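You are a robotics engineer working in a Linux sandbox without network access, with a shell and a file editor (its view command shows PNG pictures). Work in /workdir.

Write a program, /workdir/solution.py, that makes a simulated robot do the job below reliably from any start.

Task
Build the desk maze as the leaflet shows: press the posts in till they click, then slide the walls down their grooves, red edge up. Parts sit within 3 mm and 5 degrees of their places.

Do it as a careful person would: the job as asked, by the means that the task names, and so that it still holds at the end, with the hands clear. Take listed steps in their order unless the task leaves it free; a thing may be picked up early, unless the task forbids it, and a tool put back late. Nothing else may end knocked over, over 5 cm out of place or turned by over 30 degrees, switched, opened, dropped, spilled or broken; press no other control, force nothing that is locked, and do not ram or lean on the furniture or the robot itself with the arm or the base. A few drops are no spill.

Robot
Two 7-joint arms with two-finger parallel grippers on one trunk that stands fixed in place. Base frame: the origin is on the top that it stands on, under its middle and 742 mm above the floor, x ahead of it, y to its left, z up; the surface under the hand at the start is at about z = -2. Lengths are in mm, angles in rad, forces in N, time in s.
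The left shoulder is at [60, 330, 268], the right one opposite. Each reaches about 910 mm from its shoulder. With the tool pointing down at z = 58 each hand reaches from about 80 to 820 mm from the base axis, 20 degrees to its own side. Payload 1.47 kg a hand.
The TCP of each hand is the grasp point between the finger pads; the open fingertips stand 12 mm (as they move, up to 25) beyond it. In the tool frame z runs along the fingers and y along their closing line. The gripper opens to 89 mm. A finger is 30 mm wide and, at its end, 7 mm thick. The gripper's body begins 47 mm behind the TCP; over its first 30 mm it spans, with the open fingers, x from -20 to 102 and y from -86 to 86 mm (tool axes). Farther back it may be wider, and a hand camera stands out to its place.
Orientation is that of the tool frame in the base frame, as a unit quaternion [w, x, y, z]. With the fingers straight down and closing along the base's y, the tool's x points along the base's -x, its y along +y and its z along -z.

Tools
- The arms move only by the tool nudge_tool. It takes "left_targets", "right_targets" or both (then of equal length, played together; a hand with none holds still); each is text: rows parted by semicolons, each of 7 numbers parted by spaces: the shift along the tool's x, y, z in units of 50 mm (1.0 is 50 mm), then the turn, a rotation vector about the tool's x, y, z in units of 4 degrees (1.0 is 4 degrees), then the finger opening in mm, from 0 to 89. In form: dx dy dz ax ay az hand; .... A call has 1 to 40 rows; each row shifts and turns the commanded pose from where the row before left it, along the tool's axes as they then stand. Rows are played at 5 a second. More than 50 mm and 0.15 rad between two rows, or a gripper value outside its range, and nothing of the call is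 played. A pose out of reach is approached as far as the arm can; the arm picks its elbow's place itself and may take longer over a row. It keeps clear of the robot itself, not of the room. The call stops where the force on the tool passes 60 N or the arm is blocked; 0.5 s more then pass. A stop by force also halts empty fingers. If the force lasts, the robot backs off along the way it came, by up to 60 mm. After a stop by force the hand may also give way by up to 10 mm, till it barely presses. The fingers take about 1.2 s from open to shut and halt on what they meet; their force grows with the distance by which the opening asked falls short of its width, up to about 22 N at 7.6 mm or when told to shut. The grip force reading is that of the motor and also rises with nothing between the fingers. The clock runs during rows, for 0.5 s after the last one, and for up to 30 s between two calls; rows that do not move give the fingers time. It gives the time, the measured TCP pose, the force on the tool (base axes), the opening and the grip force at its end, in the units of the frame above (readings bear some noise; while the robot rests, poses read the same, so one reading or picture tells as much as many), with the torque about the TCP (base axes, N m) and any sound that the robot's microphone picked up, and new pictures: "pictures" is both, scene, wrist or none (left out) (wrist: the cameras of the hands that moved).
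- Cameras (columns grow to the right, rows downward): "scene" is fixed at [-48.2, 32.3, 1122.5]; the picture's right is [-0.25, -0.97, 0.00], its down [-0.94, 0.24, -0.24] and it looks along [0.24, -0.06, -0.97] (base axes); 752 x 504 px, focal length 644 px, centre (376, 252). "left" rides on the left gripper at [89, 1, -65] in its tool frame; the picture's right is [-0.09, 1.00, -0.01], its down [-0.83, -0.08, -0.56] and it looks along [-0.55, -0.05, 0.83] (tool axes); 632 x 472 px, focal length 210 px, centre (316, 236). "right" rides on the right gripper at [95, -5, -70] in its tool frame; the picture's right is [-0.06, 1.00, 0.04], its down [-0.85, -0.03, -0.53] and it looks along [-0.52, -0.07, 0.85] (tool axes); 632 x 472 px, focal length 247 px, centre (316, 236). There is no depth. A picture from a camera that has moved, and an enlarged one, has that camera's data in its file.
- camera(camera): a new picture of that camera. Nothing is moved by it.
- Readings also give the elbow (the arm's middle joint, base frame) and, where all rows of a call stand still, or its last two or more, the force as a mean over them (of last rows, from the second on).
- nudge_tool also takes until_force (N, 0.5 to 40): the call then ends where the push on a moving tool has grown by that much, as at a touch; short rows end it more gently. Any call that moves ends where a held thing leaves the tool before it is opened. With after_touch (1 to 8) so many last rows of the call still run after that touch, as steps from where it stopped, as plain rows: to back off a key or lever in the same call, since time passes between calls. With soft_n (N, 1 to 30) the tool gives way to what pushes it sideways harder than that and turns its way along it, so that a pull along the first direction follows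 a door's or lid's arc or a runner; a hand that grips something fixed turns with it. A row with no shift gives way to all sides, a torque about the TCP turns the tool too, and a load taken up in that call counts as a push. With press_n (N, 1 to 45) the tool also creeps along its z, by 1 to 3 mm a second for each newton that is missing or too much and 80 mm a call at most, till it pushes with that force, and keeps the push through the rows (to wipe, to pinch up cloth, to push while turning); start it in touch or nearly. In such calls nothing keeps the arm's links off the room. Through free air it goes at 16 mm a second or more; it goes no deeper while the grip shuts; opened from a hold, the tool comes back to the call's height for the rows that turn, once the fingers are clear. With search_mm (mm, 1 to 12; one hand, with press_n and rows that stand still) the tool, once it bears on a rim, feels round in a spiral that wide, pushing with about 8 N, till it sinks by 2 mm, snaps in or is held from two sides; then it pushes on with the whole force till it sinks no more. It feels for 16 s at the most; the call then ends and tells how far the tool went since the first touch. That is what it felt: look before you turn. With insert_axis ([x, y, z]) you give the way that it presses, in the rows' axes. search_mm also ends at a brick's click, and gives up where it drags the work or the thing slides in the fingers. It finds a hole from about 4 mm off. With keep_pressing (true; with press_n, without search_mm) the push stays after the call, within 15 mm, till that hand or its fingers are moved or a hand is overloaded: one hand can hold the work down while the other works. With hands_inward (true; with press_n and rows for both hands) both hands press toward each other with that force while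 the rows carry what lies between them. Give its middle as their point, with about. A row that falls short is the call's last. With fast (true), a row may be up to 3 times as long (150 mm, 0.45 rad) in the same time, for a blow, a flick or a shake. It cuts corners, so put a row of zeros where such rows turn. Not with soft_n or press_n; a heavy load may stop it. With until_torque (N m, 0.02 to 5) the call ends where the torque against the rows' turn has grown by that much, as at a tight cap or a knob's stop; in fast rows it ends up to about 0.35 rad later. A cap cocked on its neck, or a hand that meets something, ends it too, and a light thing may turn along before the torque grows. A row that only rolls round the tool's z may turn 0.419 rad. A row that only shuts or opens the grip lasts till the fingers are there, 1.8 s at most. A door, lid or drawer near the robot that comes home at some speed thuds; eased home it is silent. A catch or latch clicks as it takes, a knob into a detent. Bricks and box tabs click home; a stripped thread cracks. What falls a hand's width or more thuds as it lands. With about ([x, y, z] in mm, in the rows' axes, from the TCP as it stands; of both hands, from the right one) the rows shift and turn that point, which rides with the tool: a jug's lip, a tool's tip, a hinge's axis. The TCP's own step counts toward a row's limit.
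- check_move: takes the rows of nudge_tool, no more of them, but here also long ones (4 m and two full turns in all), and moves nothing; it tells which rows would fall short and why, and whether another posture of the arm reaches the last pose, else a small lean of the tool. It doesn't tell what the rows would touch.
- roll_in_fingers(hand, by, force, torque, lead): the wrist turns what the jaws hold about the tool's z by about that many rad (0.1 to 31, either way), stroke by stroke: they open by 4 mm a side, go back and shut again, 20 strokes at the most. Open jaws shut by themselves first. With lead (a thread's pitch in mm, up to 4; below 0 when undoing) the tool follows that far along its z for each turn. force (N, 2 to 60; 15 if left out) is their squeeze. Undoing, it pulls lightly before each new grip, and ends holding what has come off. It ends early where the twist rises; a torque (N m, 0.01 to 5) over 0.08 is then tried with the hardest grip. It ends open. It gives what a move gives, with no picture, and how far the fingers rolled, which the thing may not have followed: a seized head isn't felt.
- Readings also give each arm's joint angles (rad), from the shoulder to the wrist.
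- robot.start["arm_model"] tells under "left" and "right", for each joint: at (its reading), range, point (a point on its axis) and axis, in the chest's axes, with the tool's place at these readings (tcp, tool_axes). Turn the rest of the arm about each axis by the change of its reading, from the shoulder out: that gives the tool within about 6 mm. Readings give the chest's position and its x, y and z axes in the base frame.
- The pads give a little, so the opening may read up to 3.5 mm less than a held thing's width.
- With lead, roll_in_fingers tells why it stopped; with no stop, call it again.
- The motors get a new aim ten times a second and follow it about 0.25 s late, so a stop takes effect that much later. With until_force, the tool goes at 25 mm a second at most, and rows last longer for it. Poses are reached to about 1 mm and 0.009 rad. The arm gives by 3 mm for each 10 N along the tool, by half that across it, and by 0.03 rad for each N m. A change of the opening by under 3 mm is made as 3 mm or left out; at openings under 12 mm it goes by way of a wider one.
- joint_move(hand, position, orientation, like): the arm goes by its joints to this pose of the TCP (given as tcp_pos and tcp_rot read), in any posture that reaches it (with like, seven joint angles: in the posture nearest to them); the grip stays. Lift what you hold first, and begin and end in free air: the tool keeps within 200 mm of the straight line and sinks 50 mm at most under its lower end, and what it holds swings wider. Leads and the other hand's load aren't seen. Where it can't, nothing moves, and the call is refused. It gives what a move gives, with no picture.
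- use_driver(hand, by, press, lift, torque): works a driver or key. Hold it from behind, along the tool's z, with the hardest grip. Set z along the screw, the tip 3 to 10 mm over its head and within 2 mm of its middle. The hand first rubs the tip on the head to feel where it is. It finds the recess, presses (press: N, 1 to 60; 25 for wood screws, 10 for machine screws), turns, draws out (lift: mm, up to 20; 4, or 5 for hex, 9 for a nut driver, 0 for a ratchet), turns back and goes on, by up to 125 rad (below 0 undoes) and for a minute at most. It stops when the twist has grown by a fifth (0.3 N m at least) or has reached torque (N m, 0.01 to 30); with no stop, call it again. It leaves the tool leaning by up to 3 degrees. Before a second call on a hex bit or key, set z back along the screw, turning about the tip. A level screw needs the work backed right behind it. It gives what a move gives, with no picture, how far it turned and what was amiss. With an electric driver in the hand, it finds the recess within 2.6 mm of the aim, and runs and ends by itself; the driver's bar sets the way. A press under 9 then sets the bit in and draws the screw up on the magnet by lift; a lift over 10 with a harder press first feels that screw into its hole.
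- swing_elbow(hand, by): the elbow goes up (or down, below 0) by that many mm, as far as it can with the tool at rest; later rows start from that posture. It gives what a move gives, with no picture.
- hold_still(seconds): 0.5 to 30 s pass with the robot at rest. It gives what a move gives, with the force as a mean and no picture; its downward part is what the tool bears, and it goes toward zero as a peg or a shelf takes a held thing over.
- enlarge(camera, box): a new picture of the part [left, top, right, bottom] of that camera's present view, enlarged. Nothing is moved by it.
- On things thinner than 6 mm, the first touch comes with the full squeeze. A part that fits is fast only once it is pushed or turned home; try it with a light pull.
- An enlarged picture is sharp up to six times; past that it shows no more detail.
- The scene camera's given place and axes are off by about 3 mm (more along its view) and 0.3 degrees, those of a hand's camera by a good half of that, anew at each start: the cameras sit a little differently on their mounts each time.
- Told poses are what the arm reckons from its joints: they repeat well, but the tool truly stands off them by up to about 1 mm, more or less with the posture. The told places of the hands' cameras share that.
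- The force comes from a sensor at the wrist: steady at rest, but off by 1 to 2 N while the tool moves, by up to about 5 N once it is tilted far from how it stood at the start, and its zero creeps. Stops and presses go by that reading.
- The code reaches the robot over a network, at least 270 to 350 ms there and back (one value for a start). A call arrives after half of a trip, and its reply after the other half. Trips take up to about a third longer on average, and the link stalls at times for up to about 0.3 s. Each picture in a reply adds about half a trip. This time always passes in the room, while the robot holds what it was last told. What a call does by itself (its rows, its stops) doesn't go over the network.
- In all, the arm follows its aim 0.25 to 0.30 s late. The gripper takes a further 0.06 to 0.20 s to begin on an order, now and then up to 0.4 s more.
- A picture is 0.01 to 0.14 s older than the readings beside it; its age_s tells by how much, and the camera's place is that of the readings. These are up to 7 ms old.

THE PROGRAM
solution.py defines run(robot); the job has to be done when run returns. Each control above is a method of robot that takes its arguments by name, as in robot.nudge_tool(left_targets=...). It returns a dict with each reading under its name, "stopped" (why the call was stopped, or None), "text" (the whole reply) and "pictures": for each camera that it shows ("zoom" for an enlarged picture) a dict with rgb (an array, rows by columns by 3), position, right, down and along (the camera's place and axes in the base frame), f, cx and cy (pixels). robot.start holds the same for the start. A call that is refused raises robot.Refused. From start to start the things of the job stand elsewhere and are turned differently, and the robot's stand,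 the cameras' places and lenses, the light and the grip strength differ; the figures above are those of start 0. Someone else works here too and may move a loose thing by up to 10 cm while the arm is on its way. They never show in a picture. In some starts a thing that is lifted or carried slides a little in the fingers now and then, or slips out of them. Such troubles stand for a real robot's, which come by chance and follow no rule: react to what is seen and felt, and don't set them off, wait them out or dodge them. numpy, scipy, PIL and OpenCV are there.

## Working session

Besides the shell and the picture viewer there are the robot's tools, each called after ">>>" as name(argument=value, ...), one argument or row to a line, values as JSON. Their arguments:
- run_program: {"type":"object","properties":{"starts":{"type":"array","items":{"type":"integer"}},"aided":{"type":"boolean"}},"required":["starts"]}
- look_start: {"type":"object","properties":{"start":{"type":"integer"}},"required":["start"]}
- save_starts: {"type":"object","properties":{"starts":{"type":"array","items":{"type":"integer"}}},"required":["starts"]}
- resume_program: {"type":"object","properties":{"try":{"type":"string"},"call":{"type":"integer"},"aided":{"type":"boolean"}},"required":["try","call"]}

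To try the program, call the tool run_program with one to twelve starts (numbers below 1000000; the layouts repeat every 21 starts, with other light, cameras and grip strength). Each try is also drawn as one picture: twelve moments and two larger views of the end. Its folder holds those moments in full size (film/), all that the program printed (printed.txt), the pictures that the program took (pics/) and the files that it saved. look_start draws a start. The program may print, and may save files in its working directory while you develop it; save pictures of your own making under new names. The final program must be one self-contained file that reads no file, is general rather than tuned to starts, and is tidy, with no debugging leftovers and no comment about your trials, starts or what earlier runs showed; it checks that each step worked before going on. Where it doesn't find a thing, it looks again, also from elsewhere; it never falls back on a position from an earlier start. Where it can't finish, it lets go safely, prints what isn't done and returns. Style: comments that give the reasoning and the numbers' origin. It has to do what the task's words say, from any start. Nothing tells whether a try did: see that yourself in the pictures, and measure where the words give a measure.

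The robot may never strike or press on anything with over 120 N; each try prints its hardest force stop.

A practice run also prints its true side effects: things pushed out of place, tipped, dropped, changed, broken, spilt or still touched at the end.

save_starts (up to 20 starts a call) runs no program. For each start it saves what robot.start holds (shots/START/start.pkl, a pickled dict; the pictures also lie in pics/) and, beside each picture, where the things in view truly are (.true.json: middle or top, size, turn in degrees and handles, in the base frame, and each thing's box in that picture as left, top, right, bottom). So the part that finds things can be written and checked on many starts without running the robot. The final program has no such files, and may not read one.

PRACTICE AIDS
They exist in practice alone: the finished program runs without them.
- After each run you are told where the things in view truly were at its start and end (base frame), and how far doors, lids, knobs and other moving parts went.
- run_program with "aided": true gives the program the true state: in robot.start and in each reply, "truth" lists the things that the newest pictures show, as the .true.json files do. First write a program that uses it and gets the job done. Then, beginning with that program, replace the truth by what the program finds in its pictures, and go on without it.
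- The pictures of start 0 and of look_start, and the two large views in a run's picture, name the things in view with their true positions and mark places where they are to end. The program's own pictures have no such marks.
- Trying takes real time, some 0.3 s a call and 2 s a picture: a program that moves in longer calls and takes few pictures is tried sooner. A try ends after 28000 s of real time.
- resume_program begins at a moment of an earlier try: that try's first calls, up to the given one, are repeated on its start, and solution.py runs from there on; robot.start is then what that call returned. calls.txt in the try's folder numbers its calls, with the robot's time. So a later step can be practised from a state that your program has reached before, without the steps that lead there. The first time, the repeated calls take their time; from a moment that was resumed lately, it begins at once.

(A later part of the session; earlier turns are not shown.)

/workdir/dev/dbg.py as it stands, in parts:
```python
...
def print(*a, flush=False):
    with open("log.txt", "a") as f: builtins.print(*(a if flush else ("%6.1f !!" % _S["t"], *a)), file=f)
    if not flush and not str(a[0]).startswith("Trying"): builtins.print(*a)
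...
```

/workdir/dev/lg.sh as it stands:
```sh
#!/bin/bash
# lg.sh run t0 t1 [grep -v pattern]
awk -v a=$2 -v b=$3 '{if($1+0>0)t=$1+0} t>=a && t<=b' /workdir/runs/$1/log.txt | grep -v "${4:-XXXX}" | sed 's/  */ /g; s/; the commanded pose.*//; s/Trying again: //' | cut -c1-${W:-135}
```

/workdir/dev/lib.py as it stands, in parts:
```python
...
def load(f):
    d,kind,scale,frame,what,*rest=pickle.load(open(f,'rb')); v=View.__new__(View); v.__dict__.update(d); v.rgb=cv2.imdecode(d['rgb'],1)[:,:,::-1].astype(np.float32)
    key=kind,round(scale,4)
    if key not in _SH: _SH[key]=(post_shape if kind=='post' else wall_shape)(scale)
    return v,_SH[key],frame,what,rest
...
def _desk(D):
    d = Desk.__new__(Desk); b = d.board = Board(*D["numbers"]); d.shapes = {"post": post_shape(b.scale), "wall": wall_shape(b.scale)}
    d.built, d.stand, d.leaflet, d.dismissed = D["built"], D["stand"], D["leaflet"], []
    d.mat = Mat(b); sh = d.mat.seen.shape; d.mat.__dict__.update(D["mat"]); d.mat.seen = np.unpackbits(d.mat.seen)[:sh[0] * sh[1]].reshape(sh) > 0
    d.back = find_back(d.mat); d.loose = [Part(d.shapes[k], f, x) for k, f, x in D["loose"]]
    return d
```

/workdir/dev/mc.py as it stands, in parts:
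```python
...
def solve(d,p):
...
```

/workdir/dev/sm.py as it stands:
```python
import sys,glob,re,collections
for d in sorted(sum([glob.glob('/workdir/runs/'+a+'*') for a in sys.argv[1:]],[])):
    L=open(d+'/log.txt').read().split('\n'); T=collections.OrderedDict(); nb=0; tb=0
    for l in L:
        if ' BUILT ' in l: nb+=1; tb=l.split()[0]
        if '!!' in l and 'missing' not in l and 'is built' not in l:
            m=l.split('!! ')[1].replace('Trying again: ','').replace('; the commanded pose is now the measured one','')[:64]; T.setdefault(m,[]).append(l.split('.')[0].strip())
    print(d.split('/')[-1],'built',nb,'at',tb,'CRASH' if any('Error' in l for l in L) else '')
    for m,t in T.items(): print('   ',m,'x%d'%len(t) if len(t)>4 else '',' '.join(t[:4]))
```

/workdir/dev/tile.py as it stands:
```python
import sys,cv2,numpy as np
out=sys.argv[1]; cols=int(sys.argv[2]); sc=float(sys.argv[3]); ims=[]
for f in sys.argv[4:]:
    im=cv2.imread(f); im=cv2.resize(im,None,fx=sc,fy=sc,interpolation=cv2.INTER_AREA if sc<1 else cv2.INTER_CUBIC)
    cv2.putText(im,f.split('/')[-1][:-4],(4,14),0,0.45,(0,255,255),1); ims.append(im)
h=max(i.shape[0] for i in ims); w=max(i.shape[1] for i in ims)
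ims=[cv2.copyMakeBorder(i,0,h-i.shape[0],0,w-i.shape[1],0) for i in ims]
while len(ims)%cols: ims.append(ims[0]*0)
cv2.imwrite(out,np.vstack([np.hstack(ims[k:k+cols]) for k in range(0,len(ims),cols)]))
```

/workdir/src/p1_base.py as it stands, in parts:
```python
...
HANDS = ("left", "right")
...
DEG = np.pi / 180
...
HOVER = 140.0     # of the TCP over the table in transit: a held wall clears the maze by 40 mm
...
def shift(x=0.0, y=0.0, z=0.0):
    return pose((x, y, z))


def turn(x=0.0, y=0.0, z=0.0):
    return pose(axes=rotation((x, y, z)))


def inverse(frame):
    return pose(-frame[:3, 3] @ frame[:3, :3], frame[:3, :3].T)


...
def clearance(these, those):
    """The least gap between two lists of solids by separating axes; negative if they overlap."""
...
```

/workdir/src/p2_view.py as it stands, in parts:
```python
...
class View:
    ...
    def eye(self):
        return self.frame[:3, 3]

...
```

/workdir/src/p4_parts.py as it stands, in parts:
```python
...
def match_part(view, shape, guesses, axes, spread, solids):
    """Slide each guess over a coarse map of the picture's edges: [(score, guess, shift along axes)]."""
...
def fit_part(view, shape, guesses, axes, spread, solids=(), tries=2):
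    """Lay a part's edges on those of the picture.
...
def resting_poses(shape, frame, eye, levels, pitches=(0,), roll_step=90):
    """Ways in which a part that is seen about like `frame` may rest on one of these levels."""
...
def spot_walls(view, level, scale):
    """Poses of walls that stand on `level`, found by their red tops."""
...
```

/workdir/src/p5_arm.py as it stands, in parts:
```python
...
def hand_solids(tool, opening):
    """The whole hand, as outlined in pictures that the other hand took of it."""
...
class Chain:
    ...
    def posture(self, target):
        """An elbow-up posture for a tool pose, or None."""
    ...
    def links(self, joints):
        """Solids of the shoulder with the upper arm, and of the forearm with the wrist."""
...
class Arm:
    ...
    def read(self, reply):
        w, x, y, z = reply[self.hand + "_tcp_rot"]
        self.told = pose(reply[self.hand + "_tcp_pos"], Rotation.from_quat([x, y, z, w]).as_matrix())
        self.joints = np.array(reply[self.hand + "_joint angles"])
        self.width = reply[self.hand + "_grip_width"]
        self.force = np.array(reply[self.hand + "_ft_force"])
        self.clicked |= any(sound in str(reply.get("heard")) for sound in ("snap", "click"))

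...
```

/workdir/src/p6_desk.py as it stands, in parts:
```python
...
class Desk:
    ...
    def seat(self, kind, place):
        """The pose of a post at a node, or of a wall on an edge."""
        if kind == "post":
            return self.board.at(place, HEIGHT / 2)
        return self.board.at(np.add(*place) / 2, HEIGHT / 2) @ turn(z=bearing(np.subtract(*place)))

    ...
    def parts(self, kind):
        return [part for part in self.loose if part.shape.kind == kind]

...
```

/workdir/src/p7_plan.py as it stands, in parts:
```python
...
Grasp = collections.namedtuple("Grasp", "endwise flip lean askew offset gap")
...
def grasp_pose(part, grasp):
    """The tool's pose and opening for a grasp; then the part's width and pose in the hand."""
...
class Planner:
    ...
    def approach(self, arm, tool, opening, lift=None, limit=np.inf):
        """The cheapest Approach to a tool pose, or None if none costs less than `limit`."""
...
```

>>> run_program(
  starts=[115,116,117,118,119,120,151,143,131,126],
)

```text
start 115: the program ran to its end; ended at 1821 s after 1066 calls; force stops 0; side effects: none; picture: runs/032_start115/film.png
truly, at the start (base frame, mm): short wall middle [108.0, 182.0, 11.0], turned -177.0 degrees; short wall middle [41.0, -127.0, 11.0], turned -7.0 degrees; short wall middle [204.0, 275.0, 11.0], turned 38.0 degrees; short wall middle [423.0, -421.0, 11.0], turned -138.0 degrees; short wall middle [382.0, 434.0, 11.0], turned -92.0 degrees; short wall middle [237.0, -305.0, 11.0], turned -50.0 degrees; short wall middle [345.0, 246.0, 11.0], turned -151.0 degrees; short wall middle [191.0, -507.0, 11.0], turned -150.0 degrees; short wall middle [427.0, 145.0, 11.0], turned 151.0 degrees; short wall middle [353.0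, -326.0, 11.0], turned 121.0 degrees; short wall middle [527.0, 240.0, 11.0], turned 157.0 degrees; short wall middle [351.0, -510.0, 11.0], turned -15.0 degrees; grooved post middle [285.0, 436.0, -1.0], turned 106.0 degrees; grooved post middle [546.0, 312.0, -1.0], turned -4.0 degrees; grooved post middle [485.0, 424.0, -1.0], turned 67.0 degrees; grooved post middle [530.0, 184.0, -1.0], turned -158.0 degrees
truly, at the end (base frame, mm): short wall middle [108.0, 182.0, 11.0], turned -177.0 degrees; short wall middle [41.0, -127.0, 11.0], turned -7.0 degrees; short wall middle [204.0, 275.0, 11.0], turned 38.0 degrees; short wall middle [387.0, -163.0, 28.0], turned -100.0 degrees; short wall middle [423.0, 33.0, 28.0], turned -101.0 degrees; short wall middle [237.0, -305.0, 11.0], turned -50.0 degrees; short wall middle [347.0, -106.0, 28.0], turned 170.0 degrees; short wall middle [359.0, -309.0, 11.0], turned 45.0 degrees; short wall middle [275.0, 78.0, 28.0], turned 169.0 degrees; short wall middle [267.0, 11.0, 28.0], turned 170.0 degrees; short wall middle [284.0, 109.0, 28.0], turned 170.0 degrees; grooved post middle [218.0, 19.0, 24.0], turned 170.0 degrees; grooved post middle [334.0, 99.0, 24.0], turned 169.0 degrees; grooved post middle [200.0, -79.0, 24.0], turned 170.0 degrees; grooved post middle [316.0, 1.0, 24.0], turned 170.0 degrees; grooved post middle [298.0, -97.0, 24.0], turned 170.0 degrees
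A post has slipped out of the right hand.
A wall has slipped out of the left hand.
Not finished: the wall at ((3, 0), (3, 1)) would not go in.
Posts missing: []
Walls missing: [((3, 0), (3, 1)), ((0, 1), (0, 2)), ((3, 1), (3, 2)), ((0, 0), (1, 0)), ((1, 0), (2, 0)), ((2, 0), (3, 0))]

start 116: the program ran to its end; ended at 1403 s after 801 calls; force stops 0; side effects: none; picture: runs/032_start116/film.png
truly, at the start (base frame, mm): short wall middle [125.0, 141.0, 9.0], turned 74.0 degrees; short wall middle [498.0, -239.0, 9.0], turned -168.0 degrees; short wall middle [324.0, 319.0, 9.0], turned 30.0 degrees; short wall middle [301.0, -221.0, 9.0], turned -98.0 degrees; short wall middle [166.0, 284.0, 9.0], turned -20.0 degrees; short wall middle [146.0, 23.0, 9.0], turned 151.0 degrees; short wall middle [479.0, 532.0, 9.0], turned 151.0 degrees; short wall middle [492.0, -293.0, 9.0], turned 7.0 degrees; short wall middle [260.0, 488.0, 9.0], turned 8.0 degrees; short wall middle [456.0, -411.0, 9.0], turned 72.0 degrees; short wall middle [555.0, 329.0, 9.0], turned 115.0 degrees; short wall middle [353.0, -455.0, 9.0], turned 177.0 degrees; grooved post middle [475.0, 296.0, -3.0], turned 152.0 degrees; grooved post middle [480.0, 227.0, -3.0], turned 93.0 degrees; grooved post middle [553.0, 403.0, -3.0], turned -28.0 degrees; grooved post middle [554.0, 243.0, -3.0], turned 43.0 degrees
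truly, at the end (base frame, mm): short wall middle [367.0, -110.0, 24.0], turned -8.0 degrees; short wall middle [248.0, 46.0, 24.0], turned -97.0 degrees; short wall middle [379.0, -19.0, 24.0], turned -7.0 degrees; short wall middle [442.0, 112.0, 24.0], turned -98.0 degrees; short wall middle [236.0, -46.0, 24.0], turned -98.0 degrees; short wall middle [419.0, -71.0, 24.0], turned -98.0 degrees; short wall middle [276.0, -98.0, 24.0], turned -7.0 degrees; short wall middle [260.0, 137.0, 24.0], turned -97.0 degrees; short wall middle [300.0, 85.0, 24.0], turned 172.0 degrees; short wall middle [312.0, 176.0, 24.0], turned 173.0 degrees; short wall middle [403.0, 164.0, 24.0], turned 172.0 degrees; short wall middle [431.0, 21.0, 24.0], turned -98.0 degrees; grooved post middle [357.0, 170.0, 20.0], turned 173.0 degrees; grooved post middle [345.0, 79.0, 20.0], turned 172.0 degrees; grooved post middle [333.0, -12.0, 20.0], turned 172.0 degrees; grooved post middle [437.0, 67.0, 20.0], turned 172.0 degrees
A wall has slipped out of the right hand.
The maze is built.

start 117: the program ran to its end; ended at 1266 s after 719 calls; force stops 0; side effects: none; picture: runs/032_start117/film.png
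truly, at the start (base frame, mm): short wall middle [486.0, 339.0, 12.0], turned 51.0 degrees; short wall middle [244.0, -267.0, 12.0], turned -77.0 degrees; short wall middle [211.0, 437.0, 12.0], turned 112.0 degrees; short wall middle [132.0, 13.0, 12.0], turned 162.0 degrees; short wall middle [104.0, 181.0, 12.0], turned 72.0 degrees; short wall middle [538.0, -273.0, 12.0], turned -124.0 degrees; short wall middle [371.0, 456.0, 12.0], turned 44.0 degrees; short wall middle [322.0, -224.0, 12.0], turned 4.0 degrees; short wall middle [367.0, 296.0, 12.0], turned 19.0 degrees; short wall middle [46.0, -230.0, 12.0], turned 39.0 degrees; short wall middle [488.0, 243.0, 12.0], turned -158.0 degrees; short wall middle [359.0, -295.0, 12.0], turned -123.0 degrees; grooved post middle [218.0, 288.0, -1.0], turned -139.0 degrees; grooved post middle [285.0, 265.0, -1.0], turned -170.0 degrees; grooved post middle [356.0, 248.0, -1.0], turned 166.0 degrees; grooved post middle [183.0, 223.0, -1.0], turned 173.0 degrees
truly, at the end (base frame, mm): short wall middle [435.0, -73.0, 29.0], turned 94.0 degrees; short wall middle [366.0, 174.0, 29.0], turned 4.0 degrees; short wall middle [219.0, 111.0, 29.0], turned 94.0 degrees; short wall middle [289.0, -135.0, 29.0], turned -176.0 degrees; short wall middle [389.0, -127.0, 29.0], turned 4.0 degrees; short wall middle [266.0, 166.0, 29.0], turned 5.0 degrees; short wall middle [427.0, 27.0, 29.0], turned -86.0 degrees; short wall middle [273.0, 66.0, 29.0], turned 4.0 degrees; short wall middle [420.0, 127.0, 29.0], turned 94.0 degrees; short wall middle [234.0, -89.0, 29.0], turned -86.0 degrees; short wall middle [227.0, 12.0, 29.0], turned -86.0 degrees; short wall middle [380.0, -27.0, 29.0], turned 4.0 degrees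; grooved post middle [338.0, -131.0, 25.0], turned 95.0 degrees; grooved post middle [231.0, -39.0, 25.0], turned -176.0 degrees; grooved post middle [316.0, 169.0, 25.0], turned -176.0 degrees; grooved post middle [331.0, -31.0, 25.0], turned -176.0 degrees
The maze is built.

start 118: the program ran to its end; ended at 1321 s after 722 calls; force stops 0; side effects: none; picture: runs/032_start118/film.png
truly, at the start (base frame, mm): short wall middle [121.0, -46.0, 11.0], turned 2.0 degrees; short wall middle [205.0, -348.0, 11.0], turned -100.0 degrees; short wall middle [166.0, 93.0, 11.0], turned -75.0 degrees; short wall middle [298.0, -352.0, 11.0], turned 176.0 degrees; short wall middle [79.0, 228.0, 11.0], turned -140.0 degrees; short wall middle [322.0, -405.0, 11.0], turned -157.0 degrees; short wall middle [484.0, -6.0, 11.0], turned 80.0 degrees; short wall middle [82.0, -205.0, 11.0], turned 89.0 degrees; short wall middle [366.0, 152.0, 11.0], turned 151.0 degrees; short wall middle [132.0, -148.0, 11.0], turned 86.0 degrees; short wall middle [536.0, 122.0, 11.0], turned -2.0 degrees; short wall middle [451.0, -489.0, 11.0], turned -4.0 degrees; grooved post middle [327.0, 118.0, -2.0], turned 24.0 degrees; grooved post middle [442.0, 103.0, -2.0], turned -52.0 degrees; grooved post middle [339.0, 338.0, -2.0], turned 44.0 degrees; grooved post middle [280.0, 239.0, -2.0], turned -136.0 degrees
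truly, at the end (base frame, mm): short wall middle [256.0, -256.0, 28.0], turned -5.0 degrees; short wall middle [219.0, -97.0, 28.0], turned -95.0 degrees; short wall middle [368.0, -164.0, 28.0], turned -5.0 degrees; short wall middle [275.0, -51.0, 28.0], turned 175.0 degrees; short wall middle [229.0, 5.0, 28.0], turned -95.0 degrees; short wall middle [434.0, -14.0, 28.0], turned -96.0 degrees; short wall middle [388.0, 42.0, 28.0], turned 175.0 degrees; short wall middle [358.0, -266.0, 28.0], turned -5.0 degrees; short wall middle [424.0, -117.0, 28.0], turned 85.0 degrees; short wall middle [284.0, 51.0, 28.0], turned -5.0 degrees; short wall middle [210.0, -201.0, 28.0], turned -95.0 degrees; short wall middle [415.0, -219.0, 28.0], turned 85.0 degrees; grooved post middle [327.0, -56.0, 24.0], turned 174.0 degrees; grooved post middle [429.0, -66.0, 24.0], turned 175.0 degrees; grooved post middle [336.0, 46.0, 24.0], turned 175.0 degrees; grooved post middle [307.0, -261.0, 24.0], turned 174.0 degrees
The maze is built.

start 119: the program ran to its end; ended at 1433 s after 778 calls; force stops 0; side effects: none; picture: runs/032_start119/film.png
truly, at the start (base frame, mm): short wall middle [197.0, 320.0, 10.0], turned 49.0 degrees; short wall middle [448.0, -200.0, 10.0], turned 29.0 degrees; short wall middle [19.0, 186.0, 10.0], turned -40.0 degrees; short wall middle [266.0, -197.0, 10.0], turned 173.0 degrees; short wall middle [318.0, 566.0, 10.0], turned -94.0 degrees; short wall middle [364.0, -162.0, 10.0], turned -94.0 degrees; short wall middle [294.0, 311.0, 10.0], turned 151.0 degrees; short wall middle [309.0, -434.0, 10.0], turned -6.0 degrees; short wall middle [198.0, -324.0, 10.0], turned -102.0 degrees; short wall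 middle [399.0, 366.0, 10.0], turned 114.0 degrees; short wall middle [476.0, -39.0, 10.0], turned -82.0 degrees; grooved post middle [485.0, 380.0, -2.0], turned 40.0 degrees; grooved post middle [127.0, 150.0, -2.0], turned -49.0 degrees; grooved post middle [442.0, 168.0, -2.0], turned 91.0 degrees; grooved post middle [440.0, 442.0, -2.0], turned -36.0 degrees; grooved post middle [430.0, -384.0, -2.0], turned -51.0 degrees
truly, at the end (base frame, mm): short wall middle [200.0, 151.0, 27.0], turned -80.0 degrees; short wall middle [293.0, -87.0, 27.0], turned 10.0 degrees; short wall middle [217.0, 53.0, 27.0], turned -80.0 degrees; short wall middle [374.0, 30.0, 27.0], turned -170.0 degrees; short wall middle [241.0, 210.0, 27.0], turned -170.0 degrees; short wall middle [433.0, -11.0, 27.0], turned -80.0 degrees; short wall middle [258.0, 110.0, 27.0], turned -170.0 degrees; short wall middle [398.0, 187.0, 27.0], turned 100.0 degrees; short wall middle [339.0, 227.0, 27.0], turned 10.0 degrees; short wall middle [235.0, -46.0, 27.0], turned -80.0 degrees; short wall middle [415.0, 88.0, 27.0], turned 100.0 degrees; short wall middle [392.0, -70.0, 27.0], turned 10.0 degrees; grooved post middle [424.0, 38.0, 23.0], turned -170.0 degrees; grooved post middle [407.0, 137.0, 23.0], turned -170.0 degrees; grooved post middle [308.0, 120.0, 23.0], turned -170.0 degrees; grooved post middle [226.0, 3.0, 23.0], turned -170.0 degrees
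The maze is built.

start 120: the program ran to its end; ended at 382 s after 219 calls; force stops 0; side effects: none; picture: runs/032_start120/film.png
truly, at the start (base frame, mm): short wall middle [391.0, 656.0, 9.0], turned 11.0 degrees; short wall middle [460.0, -111.0, 9.0], turned 124.0 degrees; short wall middle [73.0, 234.0, 9.0], turned 35.0 degrees; short wall middle [459.0, -219.0, 9.0], turned -124.0 degrees; short wall middle [561.0, 494.0, 9.0], turned 98.0 degrees; short wall middle [64.0, -106.0, 9.0], turned -49.0 degrees; short wall middle [120.0, 182.0, 9.0], turned -84.0 degrees; short wall middle [379.0, 454.0, 9.0], turned 89.0 degrees; short wall middle [120.0, -6.0, 9.0], turned -152.0 degrees; short wall middle [257.0, -279.0, 9.0], turned 28.0 degrees; grooved post middle [485.0, 341.0, -2.0], turned -43.0 degrees; grooved post middle [516.0, 574.0, -2.0], turned -7.0 degrees; grooved post middle [446.0, 441.0, -2.0], turned -132.0 degrees; grooved post middle [193.0, 493.0, -2.0], turned 46.0 degrees; grooved post middle [370.0, -23.0, -2.0], turned -58.0 degrees; grooved post middle [354.0, -212.0, 1.0], turned -86.0 degrees
truly, at the end (base frame, mm): short wall middle [391.0, 656.0, 9.0], turned 11.0 degrees; short wall middle [460.0, -111.0, 9.0], turned 124.0 degrees; short wall middle [73.0, 234.0, 9.0], turned 35.0 degrees; short wall middle [459.0, -219.0, 9.0], turned -124.0 degrees; short wall middle [561.0, 494.0, 9.0], turned 98.0 degrees; short wall middle [64.0, -106.0, 9.0], turned -49.0 degrees; short wall middle [120.0, 182.0, 9.0], turned -84.0 degrees; short wall middle [379.0, 454.0, 9.0], turned 89.0 degrees; short wall middle [120.0, -6.0, 9.0], turned -152.0 degrees; short wall middle [257.0, -279.0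, 9.0], turned 28.0 degrees; grooved post middle [485.0, 341.0, -2.0], turned -43.0 degrees; grooved post middle [516.0, 574.0, -2.0], turned -7.0 degrees; grooved post middle [341.0, 327.0, 21.0], turned 178.0 degrees; grooved post middle [193.0, 493.0, -2.0], turned 46.0 degrees; grooved post middle [242.0, 148.0, 21.0], turned 178.0 degrees; grooved post middle [245.0, 239.0, 21.0], turned -92.0 degrees
Not finished: the post at (1, 1) would not go in.
Posts missing: [(1, 1), (2, 1), (3, 1), (1, 2), (2, 2)]
Walls missing: [((1, 0), (1, 1)), ((2, 1), (2, 2)), ((0, 2), (1, 2)), ((1, 2), (2, 2)), ((2, 2), (3, 2)), ((0, 0), (0, 1)), ((3, 0), (3, 1)), ((0, 1), (0, 2)), ((3, 1), (3, 2)), ((0, 0), (1, 0)), ((1, 0), (2, 0)), ((2, 0), (3, 0))]
The left hand stays where it is: the right hand fell short
The right hand stays where it is: the right hand fell short

start 151: the program ran to its end; ended at 1364 s after 756 calls; force stops 0; side effects: none; picture: runs/032_start151/film.png
truly, at the start (base frame, mm): short wall middle [573.0, 297.0, 19.0], turned -49.0 degrees; short wall middle [63.0, -115.0, 19.0], turned 61.0 degrees; short wall middle [554.0, 433.0, 19.0], turned 112.0 degrees; short wall middle [408.0, -296.0, 19.0], turned -8.0 degrees; short wall middle [454.0, 201.0, 19.0], turned 9.0 degrees; short wall middle [114.0, -257.0, 19.0], turned 168.0 degrees; short wall middle [358.0, 196.0, 19.0], turned -49.0 degrees; short wall middle [236.0, -321.0, 19.0], turned 155.0 degrees; short wall middle [226.0, 398.0, 19.0], turned 134.0 degrees; short wall middle [472.0, -20.0, 19.0], turned -95.0 degrees; short wall middle [71.0, 165.0, 19.0], turned -10.0 degrees; short wall middle [345.0, -527.0, 19.0], turned 128.0 degrees; grooved post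 middle [449.0, 244.0, 6.0], turned 25.0 degrees; grooved post middle [81.0, 55.0, 6.0], turned -47.0 degrees; grooved post middle [116.0, 236.0, 6.0], turned 91.0 degrees; grooved post middle [240.0, 269.0, 6.0], turned 45.0 degrees
truly, at the end (base frame, mm): short wall middle [294.0, 123.0, 36.0], turned -9.0 degrees; short wall middle [349.0, -194.0, 36.0], turned -9.0 degrees; short wall middle [407.0, -151.0, 36.0], turned 81.0 degrees; short wall middle [437.0, 49.0, 36.0], turned 81.0 degrees; short wall middle [422.0, -51.0, 36.0], turned 81.0 degrees; short wall middle [205.0, -120.0, 36.0], turned 81.0 degrees; short wall middle [279.0, 22.0, 36.0], turned -9.0 degrees; short wall middle [247.0, -179.0, 36.0], turned 171.0 degrees; short wall middle [395.0, 108.0, 36.0], turned 171.0 degrees; short wall middle [221.0, -20.0, 36.0], turned 81.0 degrees; short wall middle [236.0, 80.0, 36.0], turned 81.0 degrees; short wall middle [363.0, -94.0, 36.0], turned 171.0 degrees; grooved post middle [213.0, -70.0, 32.0], turned 171.0 degrees; grooved post middle [329.0, 15.0, 32.0], turned 171.0 degrees; grooved post middle [314.0, -86.0, 32.0], turned 171.0 degrees; grooved post middle [345.0, 115.0, 32.0], turned 171.0 degrees
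The maze is built.

start 143: the program ran to its end; ended at 1406 s after 751 calls; force stops 0; side effects: none; picture: runs/032_start143/film.png
truly, at the start (base frame, mm): short wall middle [634.0, 306.0, 9.0], turned 59.0 degrees; short wall middle [179.0, -289.0, 9.0], turned -122.0 degrees; short wall middle [209.0, 296.0, 9.0], turned -97.0 degrees; short wall middle [256.0, -324.0, 9.0], turned 70.0 degrees; short wall middle [374.0, 141.0, 9.0], turned -51.0 degrees; short wall middle [105.0, -159.0, 9.0], turned 165.0 degrees; short wall middle [148.0, 200.0, 9.0], turned 138.0 degrees; short wall middle [310.0, -288.0, 9.0], turned -93.0 degrees; short wall middle [380.0, 405.0, 9.0], turned 49.0 degrees; short wall middle [430.0, -289.0, 9.0], turned -90.0 degrees; short wall middle [580.0, 341.0, 9.0], turned 69.0 degrees; short wall middle [501.0, -331.0, 9.0], turned -11.0 degrees; grooved post middle [469.0, 144.0, -2.0], turned -10.0 degrees; grooved post middle [298.0, 147.0, -2.0], turned 31.0 degrees; grooved post middle [524.0, 173.0, -2.0], turned 141.0 degrees; grooved post middle [271.0, 291.0, -2.0], turned 49.0 degrees
truly, at the end (base frame, mm): short wall middle [269.0, 43.0, 24.0], turned 80.0 degrees; short wall middle [363.0, -204.0, 24.0], turned -10.0 degrees; short wall middle [237.0, -135.0, 24.0], turned 80.0 degrees; short wall middle [321.0, 80.0, 24.0], turned 170.0 degrees; short wall middle [448.0, 11.0, 24.0], turned -100.0 degrees; short wall middle [253.0, -46.0, 24.0], turned 80.0 degrees; short wall middle [274.0, -189.0, 24.0], turned 170.0 degrees; short wall middle [305.0, -9.0, 24.0], turned -10.0 degrees; short wall middle [379.0, -115.0, 24.0], turned -10.0 degrees; short wall middle [432.0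, -79.0, 24.0], turned -100.0 degrees; short wall middle [416.0, -167.0, 24.0], turned 80.0 degrees; short wall middle [411.0, 63.0, 24.0], turned -10.0 degrees; grooved post middle [350.0, -18.0, 21.0], turned 170.0 degrees; grooved post middle [334.0, -107.0, 21.0], turned 170.0 degrees; grooved post middle [319.0, -196.0, 21.0], turned 170.0 degrees; grooved post middle [439.0, -34.0, 21.0], turned 170.0 degrees
A post has slipped out of the right hand.
The maze is built.

start 131: the program ran to its end; ended at 1402 s after 749 calls; force stops 0; side effects: none; picture: runs/032_start131/film.png
truly, at the start (base frame, mm): short wall middle [372.0, 261.0, 11.0], turned -60.0 degrees; short wall middle [293.0, -238.0, 11.0], turned -53.0 degrees; short wall middle [450.0, 261.0, 11.0], turned -6.0 degrees; short wall middle [138.0, 39.0, 11.0], turned 35.0 degrees; short wall middle [59.0, 162.0, 11.0], turned -173.0 degrees; short wall middle [95.0, -96.0, 11.0], turned 164.0 degrees; short wall middle [583.0, 217.0, 11.0], turned 145.0 degrees; short wall middle [461.0, -340.0, 11.0], turned -136.0 degrees; short wall middle [429.0, 412.0, 11.0], turned 177.0 degrees; short wall middle [289.0, -508.0, 11.0], turned -25.0 degrees; short wall middle [234.0, 240.0, 11.0], turned -26.0 degrees; short wall middle [405.0, -245.0, 11.0], turned -47.0 degrees; grooved post middle [497.0, 181.0, 0.0], turned 41.0 degrees; grooved post middle [449.0, 211.0, 0.0], turned 101.0 degrees; grooved post middle [504.0, 121.0, 0.0], turned -63.0 degrees; grooved post middle [568.0, 348.0, 0.0], turned -64.0 degrees
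truly, at the end (base frame, mm): short wall middle [432.0, 45.0, 26.0], turned -100.0 degrees; short wall middle [289.0, 23.0, 26.0], turned -10.0 degrees; short wall middle [304.0, 113.0, 26.0], turned -10.0 degrees; short wall middle [347.0, -172.0, 26.0], turned -10.0 degrees; short wall middle [221.0, -105.0, 26.0], turned 80.0 degrees; short wall middle [394.0, 97.0, 26.0], turned 170.0 degrees; short wall middle [236.0, -15.0, 26.0], turned 80.0 degrees; short wall middle [258.0, -157.0, 26.0], turned -10.0 degrees; short wall middle [401.0, -135.0, 26.0], turned 80.0 degrees; short wall middle [363.0, -83.0, 26.0], turned -10.0 degrees; short wall middle [252.0, 75.0, 26.0], turned -100.0 degrees; short wall middle [416.0, -45.0, 26.0], turned -100.0 degrees; grooved post middle [349.0, 104.0, 22.0], turned 170.0 degrees; grooved post middle [244.0, 30.0, 22.0], turned 170.0 degrees; grooved post middle [334.0, 15.0, 22.0], turned 170.0 degrees; grooved post middle [229.0, -59.0, 22.0], turned 170.0 degrees
The maze is built.

start 126: the program ran to its end; ended at 1266 s after 737 calls; force stops 0; side effects: none; picture: runs/032_start126/film.png
truly, at the start (base frame, mm): short wall middle [401.0, 175.0, 16.0], turned -1.0 degrees; short wall middle [120.0, -32.0, 16.0], turned 46.0 degrees; short wall middle [533.0, 434.0, 16.0], turned 20.0 degrees; short wall middle [211.0, -300.0, 16.0], turned -18.0 degrees; short wall middle [422.0, 217.0, 16.0], turned 5.0 degrees; short wall middle [74.0, -150.0, 16.0], turned -98.0 degrees; short wall middle [550.0, 283.0, 16.0], turned -73.0 degrees; short wall middle [429.0, -271.0, 16.0], turned -122.0 degrees; short wall middle [409.0, 438.0, 16.0], turned 78.0 degrees; short wall middle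 [374.0, -456.0, 16.0], turned 165.0 degrees; short wall middle [402.0, 297.0, 16.0], turned 14.0 degrees; short wall middle [467.0, -287.0, 16.0], turned 76.0 degrees; grooved post middle [178.0, 147.0, 4.0], turned 173.0 degrees; grooved post middle [277.0, 262.0, 4.0], turned 139.0 degrees; grooved post middle [193.0, 271.0, 4.0], turned 45.0 degrees; grooved post middle [171.0, 324.0, 4.0], turned -22.0 degrees
truly, at the end (base frame, mm): short wall middle [440.0, -116.0, 32.0], turned -89.0 degrees; short wall middle [246.0, -121.0, 32.0], turned 91.0 degrees; short wall middle [385.0, 125.0, 32.0], turned 1.0 degrees; short wall middle [392.0, -166.0, 32.0], turned 1.0 degrees; short wall middle [289.0, 123.0, 32.0], turned 1.0 degrees; short wall middle [243.0, -24.0, 32.0], turned -89.0 degrees; short wall middle [241.0, 73.0, 32.0], turned -89.0 degrees; short wall middle [438.0, -19.0, 32.0], turned -89.0 degrees; short wall middle [436.0, 78.0, 32.0], turned 91.0 degrees; short wall middle [291.0, 26.0, 32.0], turned -179.0 degrees; short wall middle [390.0, -69.0, 32.0], turned 1.0 degrees; short wall middle [295.0, -169.0, 32.0], turned -179.0 degrees; grooved post middle [245.0, -72.0, 28.0], turned -179.0 degrees; grooved post middle [243.0, 25.0, 28.0], turned -179.0 degrees; grooved post middle [342.0, -70.0, 28.0], turned -179.0 degrees; grooved post middle [344.0, -167.0, 28.0], turned -179.0 degrees
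The maze is built.
```

```bash
cd /workdir/dev; python sm.py 032; grep -h review ../runs/032*/log.txt | awk '{printf "%s:%d ", $1, gsub(/\(\(/,"")}'; echo; n=$(grep -n -m1 "fell short" ../runs/032_start120/log.txt | cut -d: -f1); sed -n "$((n-5)),$((n+4))p" ../runs/032_start120/log.txt | cut -c1-260
```

```text
032_start115 built 14 at 1145.6 
    stopped (right hand): the held thing left the tool  633
    A post has slipped out of the right hand.  635
    stopped in row 5 (left hand): the held thing left the tool  1081
    A wall has slipped out of the left hand.  1082
    the wall has turned in the fingers  1178
    Not finished: the wall at ((3, 0), (3, 1)) would not go in.  1807
032_start116 built 20 at 1383.3 
    stopped in row 4 (right hand): the held thing left the tool  997
    A wall has slipped out of the right hand.  999
    the wall has turned in the fingers  1325
032_start117 built 20 at 1253.5 
032_start118 built 20 at 1303.5 
    the post has turned in the fingers  154
032_start119 built 20 at 1421.1 
    the fingers have missed the post  327 488
    there is no post where one was seen  337
032_start120 built 3 at 313.9 
    the right hand fell short x56 318 320 321 322
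    Not finished: the post at (1, 1) would not go in.  373
    The left hand stays where it is: the right hand fell short  377
    The right hand stays where it is: the right hand fell short  381
032_start126 built 20 at 1256.4 
    the fingers have missed the post  547
032_start131 built 20 at 1381.7 
    the fingers have missed the post  127
    there is no post where one was seen  457
032_start143 built 20 at 1389.7 
    stopped in row 2 (right hand): the held thing left the tool  364
    A post has slipped out of the right hand.  365
    there is no post where one was seen  704 721
032_start151 built 20 at 1355.2 
    the right hand cannot get down to a post  602 682
1392.7:1 1398.6:0 1262.9:0 1312.4:1 1318.4:0 1429.7:0 1263.4:0 1391.9:1 1397.9:0 1400.8:0 1361.2:0 
 310.1 pressed 42.00 True [-0.32 -0.02 -0.28] [-4.40 -8.50 32.2] 
 313.9 sits [-0.03 -0.19 -0.29] 
 313.9 BUILT post (0,1) 
 313.9 fetch post [350.6 -214.9 -1.85] right 0.91 (False,1,0.00,0.00,-19,6.00) 0 [0.36 -0.47 -0.00 2.78 0.00 0.83 -0.34] 
         >> right hand out of reach, approached as far as the arm can: row 1 (row 1: the arm would meet the other arm; short by 8.0 mm and 0.0 rad)
 318.8 !! Trying again: the right hand fell short
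         >> right hand out of reach, approached as far as the arm can: row 1 (row 1: the arm would meet the other arm; short by 10.0 mm and 0.0 rad)
 320.7 !! Trying again: the right hand fell short
         >> right hand out of reach, approached as far as the arm can: row 1 (row 1: the arm would meet the other arm; short by 11.0 mm and 0.0 rad)
 321.8 !! Trying again: the right hand fell short
```

```bash
cd /workdir/dev; n=$(grep -n -m1 "wall has slipped" ../runs/032_start115/log.txt | cut -d: -f1); sed -n "$((n-5)),$((n+32))p" ../runs/032_start115/log.txt | sed 's/  */ /g' | cut -c1-150
```

```text
1071.7 gripped -0.44 12.20 12.46 [-0.05 0.50 -0.13] 
1077.8 inspect wall [0.23 -0.09 -0.54] [-0.03 0.13 -0.09] 0.74 d063
1077.8 tops ((0,0),(0,1)) left [0.51 0.45 0.00] [0.69 0.44 0.00] 
1081.2 .. [284.4, 107.5, 110.8] stopped in row 5 (left hand): the held thing left the tool; the commanded pose is now the measured one heard=None F=[0
1081.2 !! Trying again: stopped in row 5 (left hand): the held thing left the tool; the commanded pose is now the measured one
1082.8 !! A wall has slipped out of the left hand.
1091.1 search wall [284.4 108.0 -7.04] 7 6 ([281.5 108.9],[288.0 63.5],[377.6 103.8],[351.3 -27.8]) d064
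1091.1 examine wall [285.1 88.9 11.7] [3.58 -19.9 2.08] [-0.00 0.00 -1.00] 0.26 d065
1091.1 examine wall [279.1 80.2 50.8] [-8.89 16.7 41.2] [0.64 0.41 0.65] 0.57 d066
1091.1 examine wall [377.7 91.6 10.3] [0.08 -12.2 0.70] [-0.21 0.98 -0.01] 0.51 d067
1091.1 examine wall [328.1 -10.9 28.3] [-23.2 16.9 18.7] [-0.00 0.00 -1.00] 0.13 d068
1091.1 fetch wall [527.2 241.0 11.7] left 0.95 (False,0,0.00,0.00,0,6.00) 0 [0.19 0.14 -0.00 2.16 -0.00 0.84 -0.21] 
1112.8 examine wall [527.0 240.3 11.7] [-0.27 -0.68 0.09] [-0.00 0.00 1.00] 0.73 d069
1112.8 take left 0.95 (False,0,0.00,0.00,0,6.00) 0 
1125.4 gripped -0.11 12.20 12.46 [0.08 0.37 0.40] 
1131.0 inspect wall [0.37 -0.12 -0.46] [-0.04 0.24 -0.05] 0.78 d070
1131.0 tops ((0,0),(0,1)) left [0.48 0.48 0.00] [0.70 0.55 0.00] 
1135.8 inspect wall [0.34 0.23 -0.27] [-0.01 0.27 0.01] 0.78 d071
1135.8 near True [0.56 0.52 0.00] 
1137.8 settled [-0.40 0.04 39.3] [-0.04 0.18 0.00] 
1142.3 lowered [-0.21 -0.13 0.89] [-0.30 -0.30 1.50] 
1145.6 sits 60 1.00 
1145.6 BUILT wall ((0,0),(0,1)) 
1145.6 fetch wall [191.6 -507.4 11.7] right 1.17 (False,0,0.14,0.00,10,6.00) 0 [-0.75 -0.79 0.00 2.96 -0.16 1.01 1.95] 
1157.0 examine wall [191.4 -508.0 11.8] [0.21 -0.25 0.11] [0.00 0.00 1.00] 0.98 d072
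1157.0 take right 1.11 (False,0,0.14,0.00,10,6.00) 0 
1169.1 gripped -0.90 12.20 12.46 [0.10 0.39 -0.39] 
1178.6 inspect wall [0.06 -0.63 0.85] [-0.01 0.05 0.01] 0.49 d073
1178.6 SLID wall [-4.60 -0.93 -4.25] [0.01 -23.1 0.30] 0.69 d074
1178.6 !! Trying again: the wall has turned in the fingers
1181.1 set down [360.7 -325.6 28.1] 
1190.9 fetch wall [359.7 -309.1 11.7] right 0.60 (False,0,0.00,0.00,0,6.00) 0 [0.07 -0.45 0.00 2.76 -0.00 0.83 -1.50] 
1194.8 examine wall [360.2 -310.5 11.7] [-0.23 0.00 0.07] [-0.00 -0.00 1.00] 0.89 d075
1194.8 take right 0.60 (False,1,0.00,0.00,0,6.00) 0 
1207.0 gripped 0.20 12.20 12.46 [0.03 0.86 0.31] 
1208.8 set down [360.2 -308.6 37.8] 
1218.7 fetch wall [359.7 -309.1 11.7] right 0.60 (False,0,0.00,0.00,0,6.00) 0 [0.07 -0.45 0.00 2.76 -0.00 0.83 2.43] 
1225.2 examine wall [360.1 -309.0 11.7] [-0.13 0.15 0.09] [0.00 0.00 1.00] 0.99 d076
```

```bash
cd /workdir/dev; R=../runs/032_start115; ls $R/film | tail -2; ls ../runs/032_start120/film | tail -2; python tile.py ../view/a.png 3 0.8 $R/d064.jpg $R/d065.jpg $R/d066.jpg $R/d071.jpg $R/film/$(ls $R/film | tail -1) ../runs/032_start120/film/$(ls ../runs/032_start120/film | tail -1); W=170 ./lg.sh 032_start120 235 300
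```

```text
10_1542s.png
11_1821s.png
10_334s.png
11_382s.png
 235.5 pressed 30.00 True [-0.18 0.11 -0.08] [-0.70 1.30 0.90] 
 238.9 sits [-0.44 0.48 -0.29] 
 238.9 BUILT post (2,0) 
 238.9 fetch post [447.4 442.3 -1.85] left 0.87 (False,0,0.00,0.00,-19,6.00) 0 [-0.26 -0.13 -0.00 2.48 -0.00 0.79 -2.52] 
 245.4 examine post [447.9 443.9 -1.81] [4.10 7.03 0.04] [-1.00 -0.00 0.00] 0.87 d009
 245.4 take left 0.87 (False,0,0.00,0.00,-19,6.00) 0 
 258.7 gripped -0.07 11.60 11.43 [0.13 0.17 -0.28] 
 266.6 inspect post [0.06 1.04 0.02] [-0.00 -0.12 -0.03] 0.63 d010
 277.2 taken 11.60 [-0.04 -0.47 0.24] [0.07 0.06 0.19] 
 288.6 inspect post [-0.20 -0.36 -0.41] [0.00 0.26 -0.01] 0.74 d011
 293.4 felt 0.20 
 293.4 inspect post [0.34 0.10 0.20] [-0.02 0.03 -0.01] 0.70 d012
 293.4 socket (0,1) right [0.47 0.60 0.00] 
 299.4 settled [0.02 0.11 9.92] [0.03 0.23 0.07] 
```

View /workdir/view/a.png

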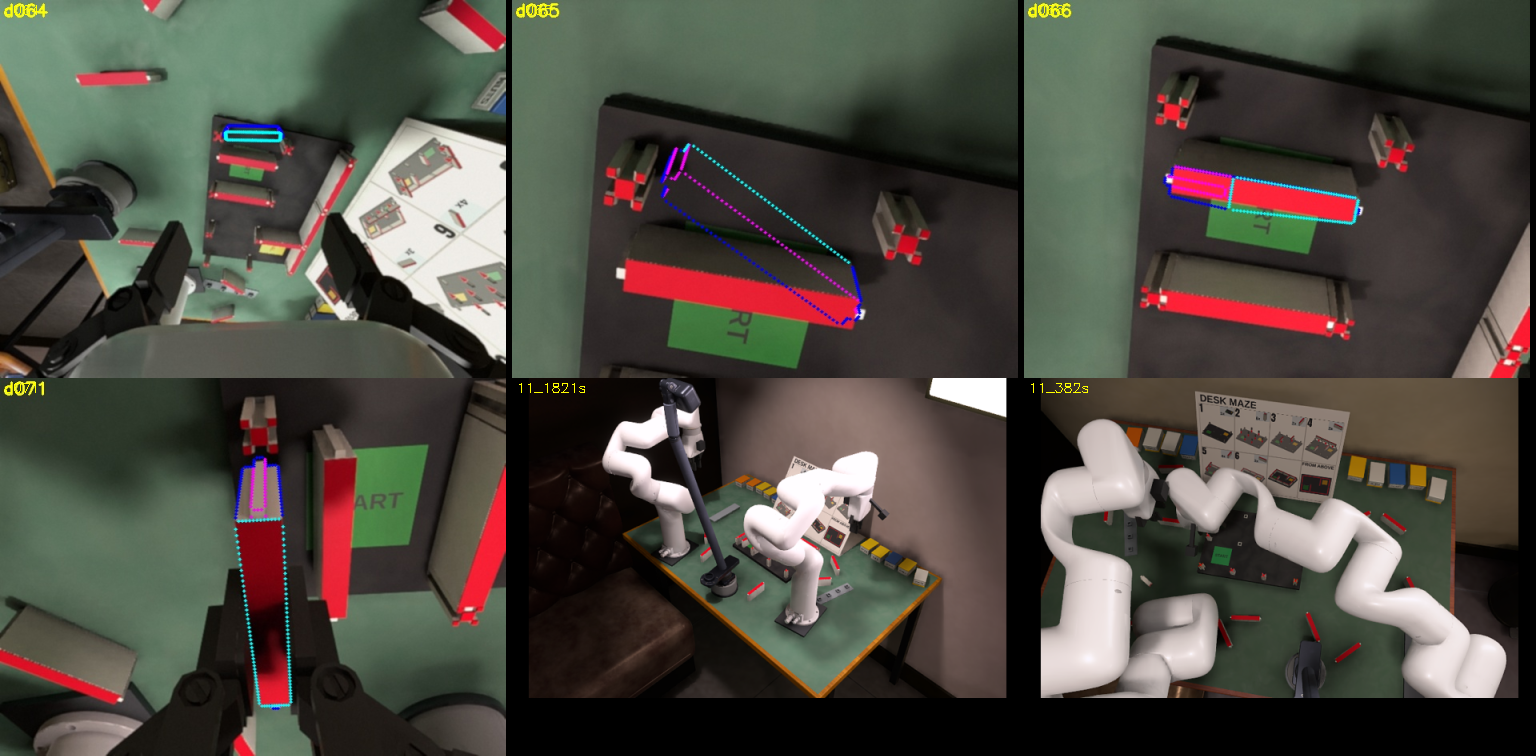

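```bash
cd /workdir/dev; cat > t25.py <<'E'
__name__='x'
exec(open('mc.py').read())
d=pl.desk=_desk(pickle.load(open('../runs/032_start115/state1145.pkl','rb'))); p=d.parts('wall')[0]
for h in HANDS:
    a=pl.arms[h]; _,op,a.width,a.held=grasp_pose(p,Grasp(False,0,0,0,0,6))
    for k in (0,1):
        tool=d.seat('wall',((3,0),(3,1)))@turn(z=k*np.pi)@inverse(a.held); hover=shift(z=d.board.table+HOVER-tool[2,3])@tool
        lo=a.chain.posture(tool); hi=None if lo is None else a.chain.solve(hover,lo); w=pl.approach(a,tool,24)
        print(h,tool[:3,3],tool[:2,0],lo,hi,w and w.cost,clearance(hand_solids(hover,24),d.stand),hi is not None and clearance(hand_solids(hover,24),a.chain.links(hi)[0]))
v,sh,fr,what,(g,_,lv,sol)=load('../runs/032_start115/d066.pkl')
G=resting_poses(sh,g,v.eye,lv); sp=np.array((22,22,.5,.02,.02,.15))
print(lv,[(round(s,2),(x[:3,3]+m).round(),x[2,:3].round()) for s,x,m in match_part(v,sh,G,np.eye(3),sp,sol)[:5]])
f,s=fit_part(v,sh,G,np.eye(3),sp,sol,3); print(f[:3,3],f[2,:3],s)
f,s=fit_part(v,sh,[shift(275,78,28)@turn(z=169*DEG)],np.eye(3),(3,3,.5,.02,.02,.15),sol,3); print(f[:3,3],f[2,:3],s)
print([x[:3,3] for x in spot_walls(load('../runs/032_start115/d064.pkl')[0],d.board.z,d.board.scale)])
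E
python t25.py
```

```text
left [ 231.43 -185.87   54.07] [ 0.98 -0.18] [ 1.25  0.48  0.    1.93 -0.    0.73  1.07] [ 1.25  0.34  0.    1.88 -0.    0.92  1.07] 0.2520318409442249 30 30
left [ 231.43 -185.87   54.07] [-0.98  0.18] [ 1.25  0.48 -0.    1.93 -0.    0.73 -2.07] [ 1.25  0.34 -0.    1.88 -0.    0.92 -2.07] 0.45233824978857845 30 30
right [ 231.43 -185.87   54.07] [ 0.98 -0.18] None None None 30 False
right [ 231.43 -185.87   54.07] [-0.98  0.18] None None None 30 False
[np.float64(9.578252268653422)] [(np.float64(0.51), array([282.,  90.,  28.]), array([ 0.,  0., -1.])), (np.float64(0.49), array([282.,  92.,  28.]), array([ 0.,  0., -1.])), (np.float64(0.47), array([273.,  66.,  16.]), array([ 0., -1., -0.])), (np.float64(0.45), array([281.,  87.,  28.]), array([0., 0., 1.])), (np.float64(0.44), array([282.,  94.,  28.]), array([0., 0., 1.]))]
[281.66  92.91  28.27] [-0.01  0.   -1.  ] 0.317224879455193
[276.57  78.98  28.02] [-0.  0.  1.] 0.5347909908417765
[array([511.55, 237.77,  28.27]), array([119.71, 183.93,  28.27]), array([276.17,  79.04,  28.27])]
```

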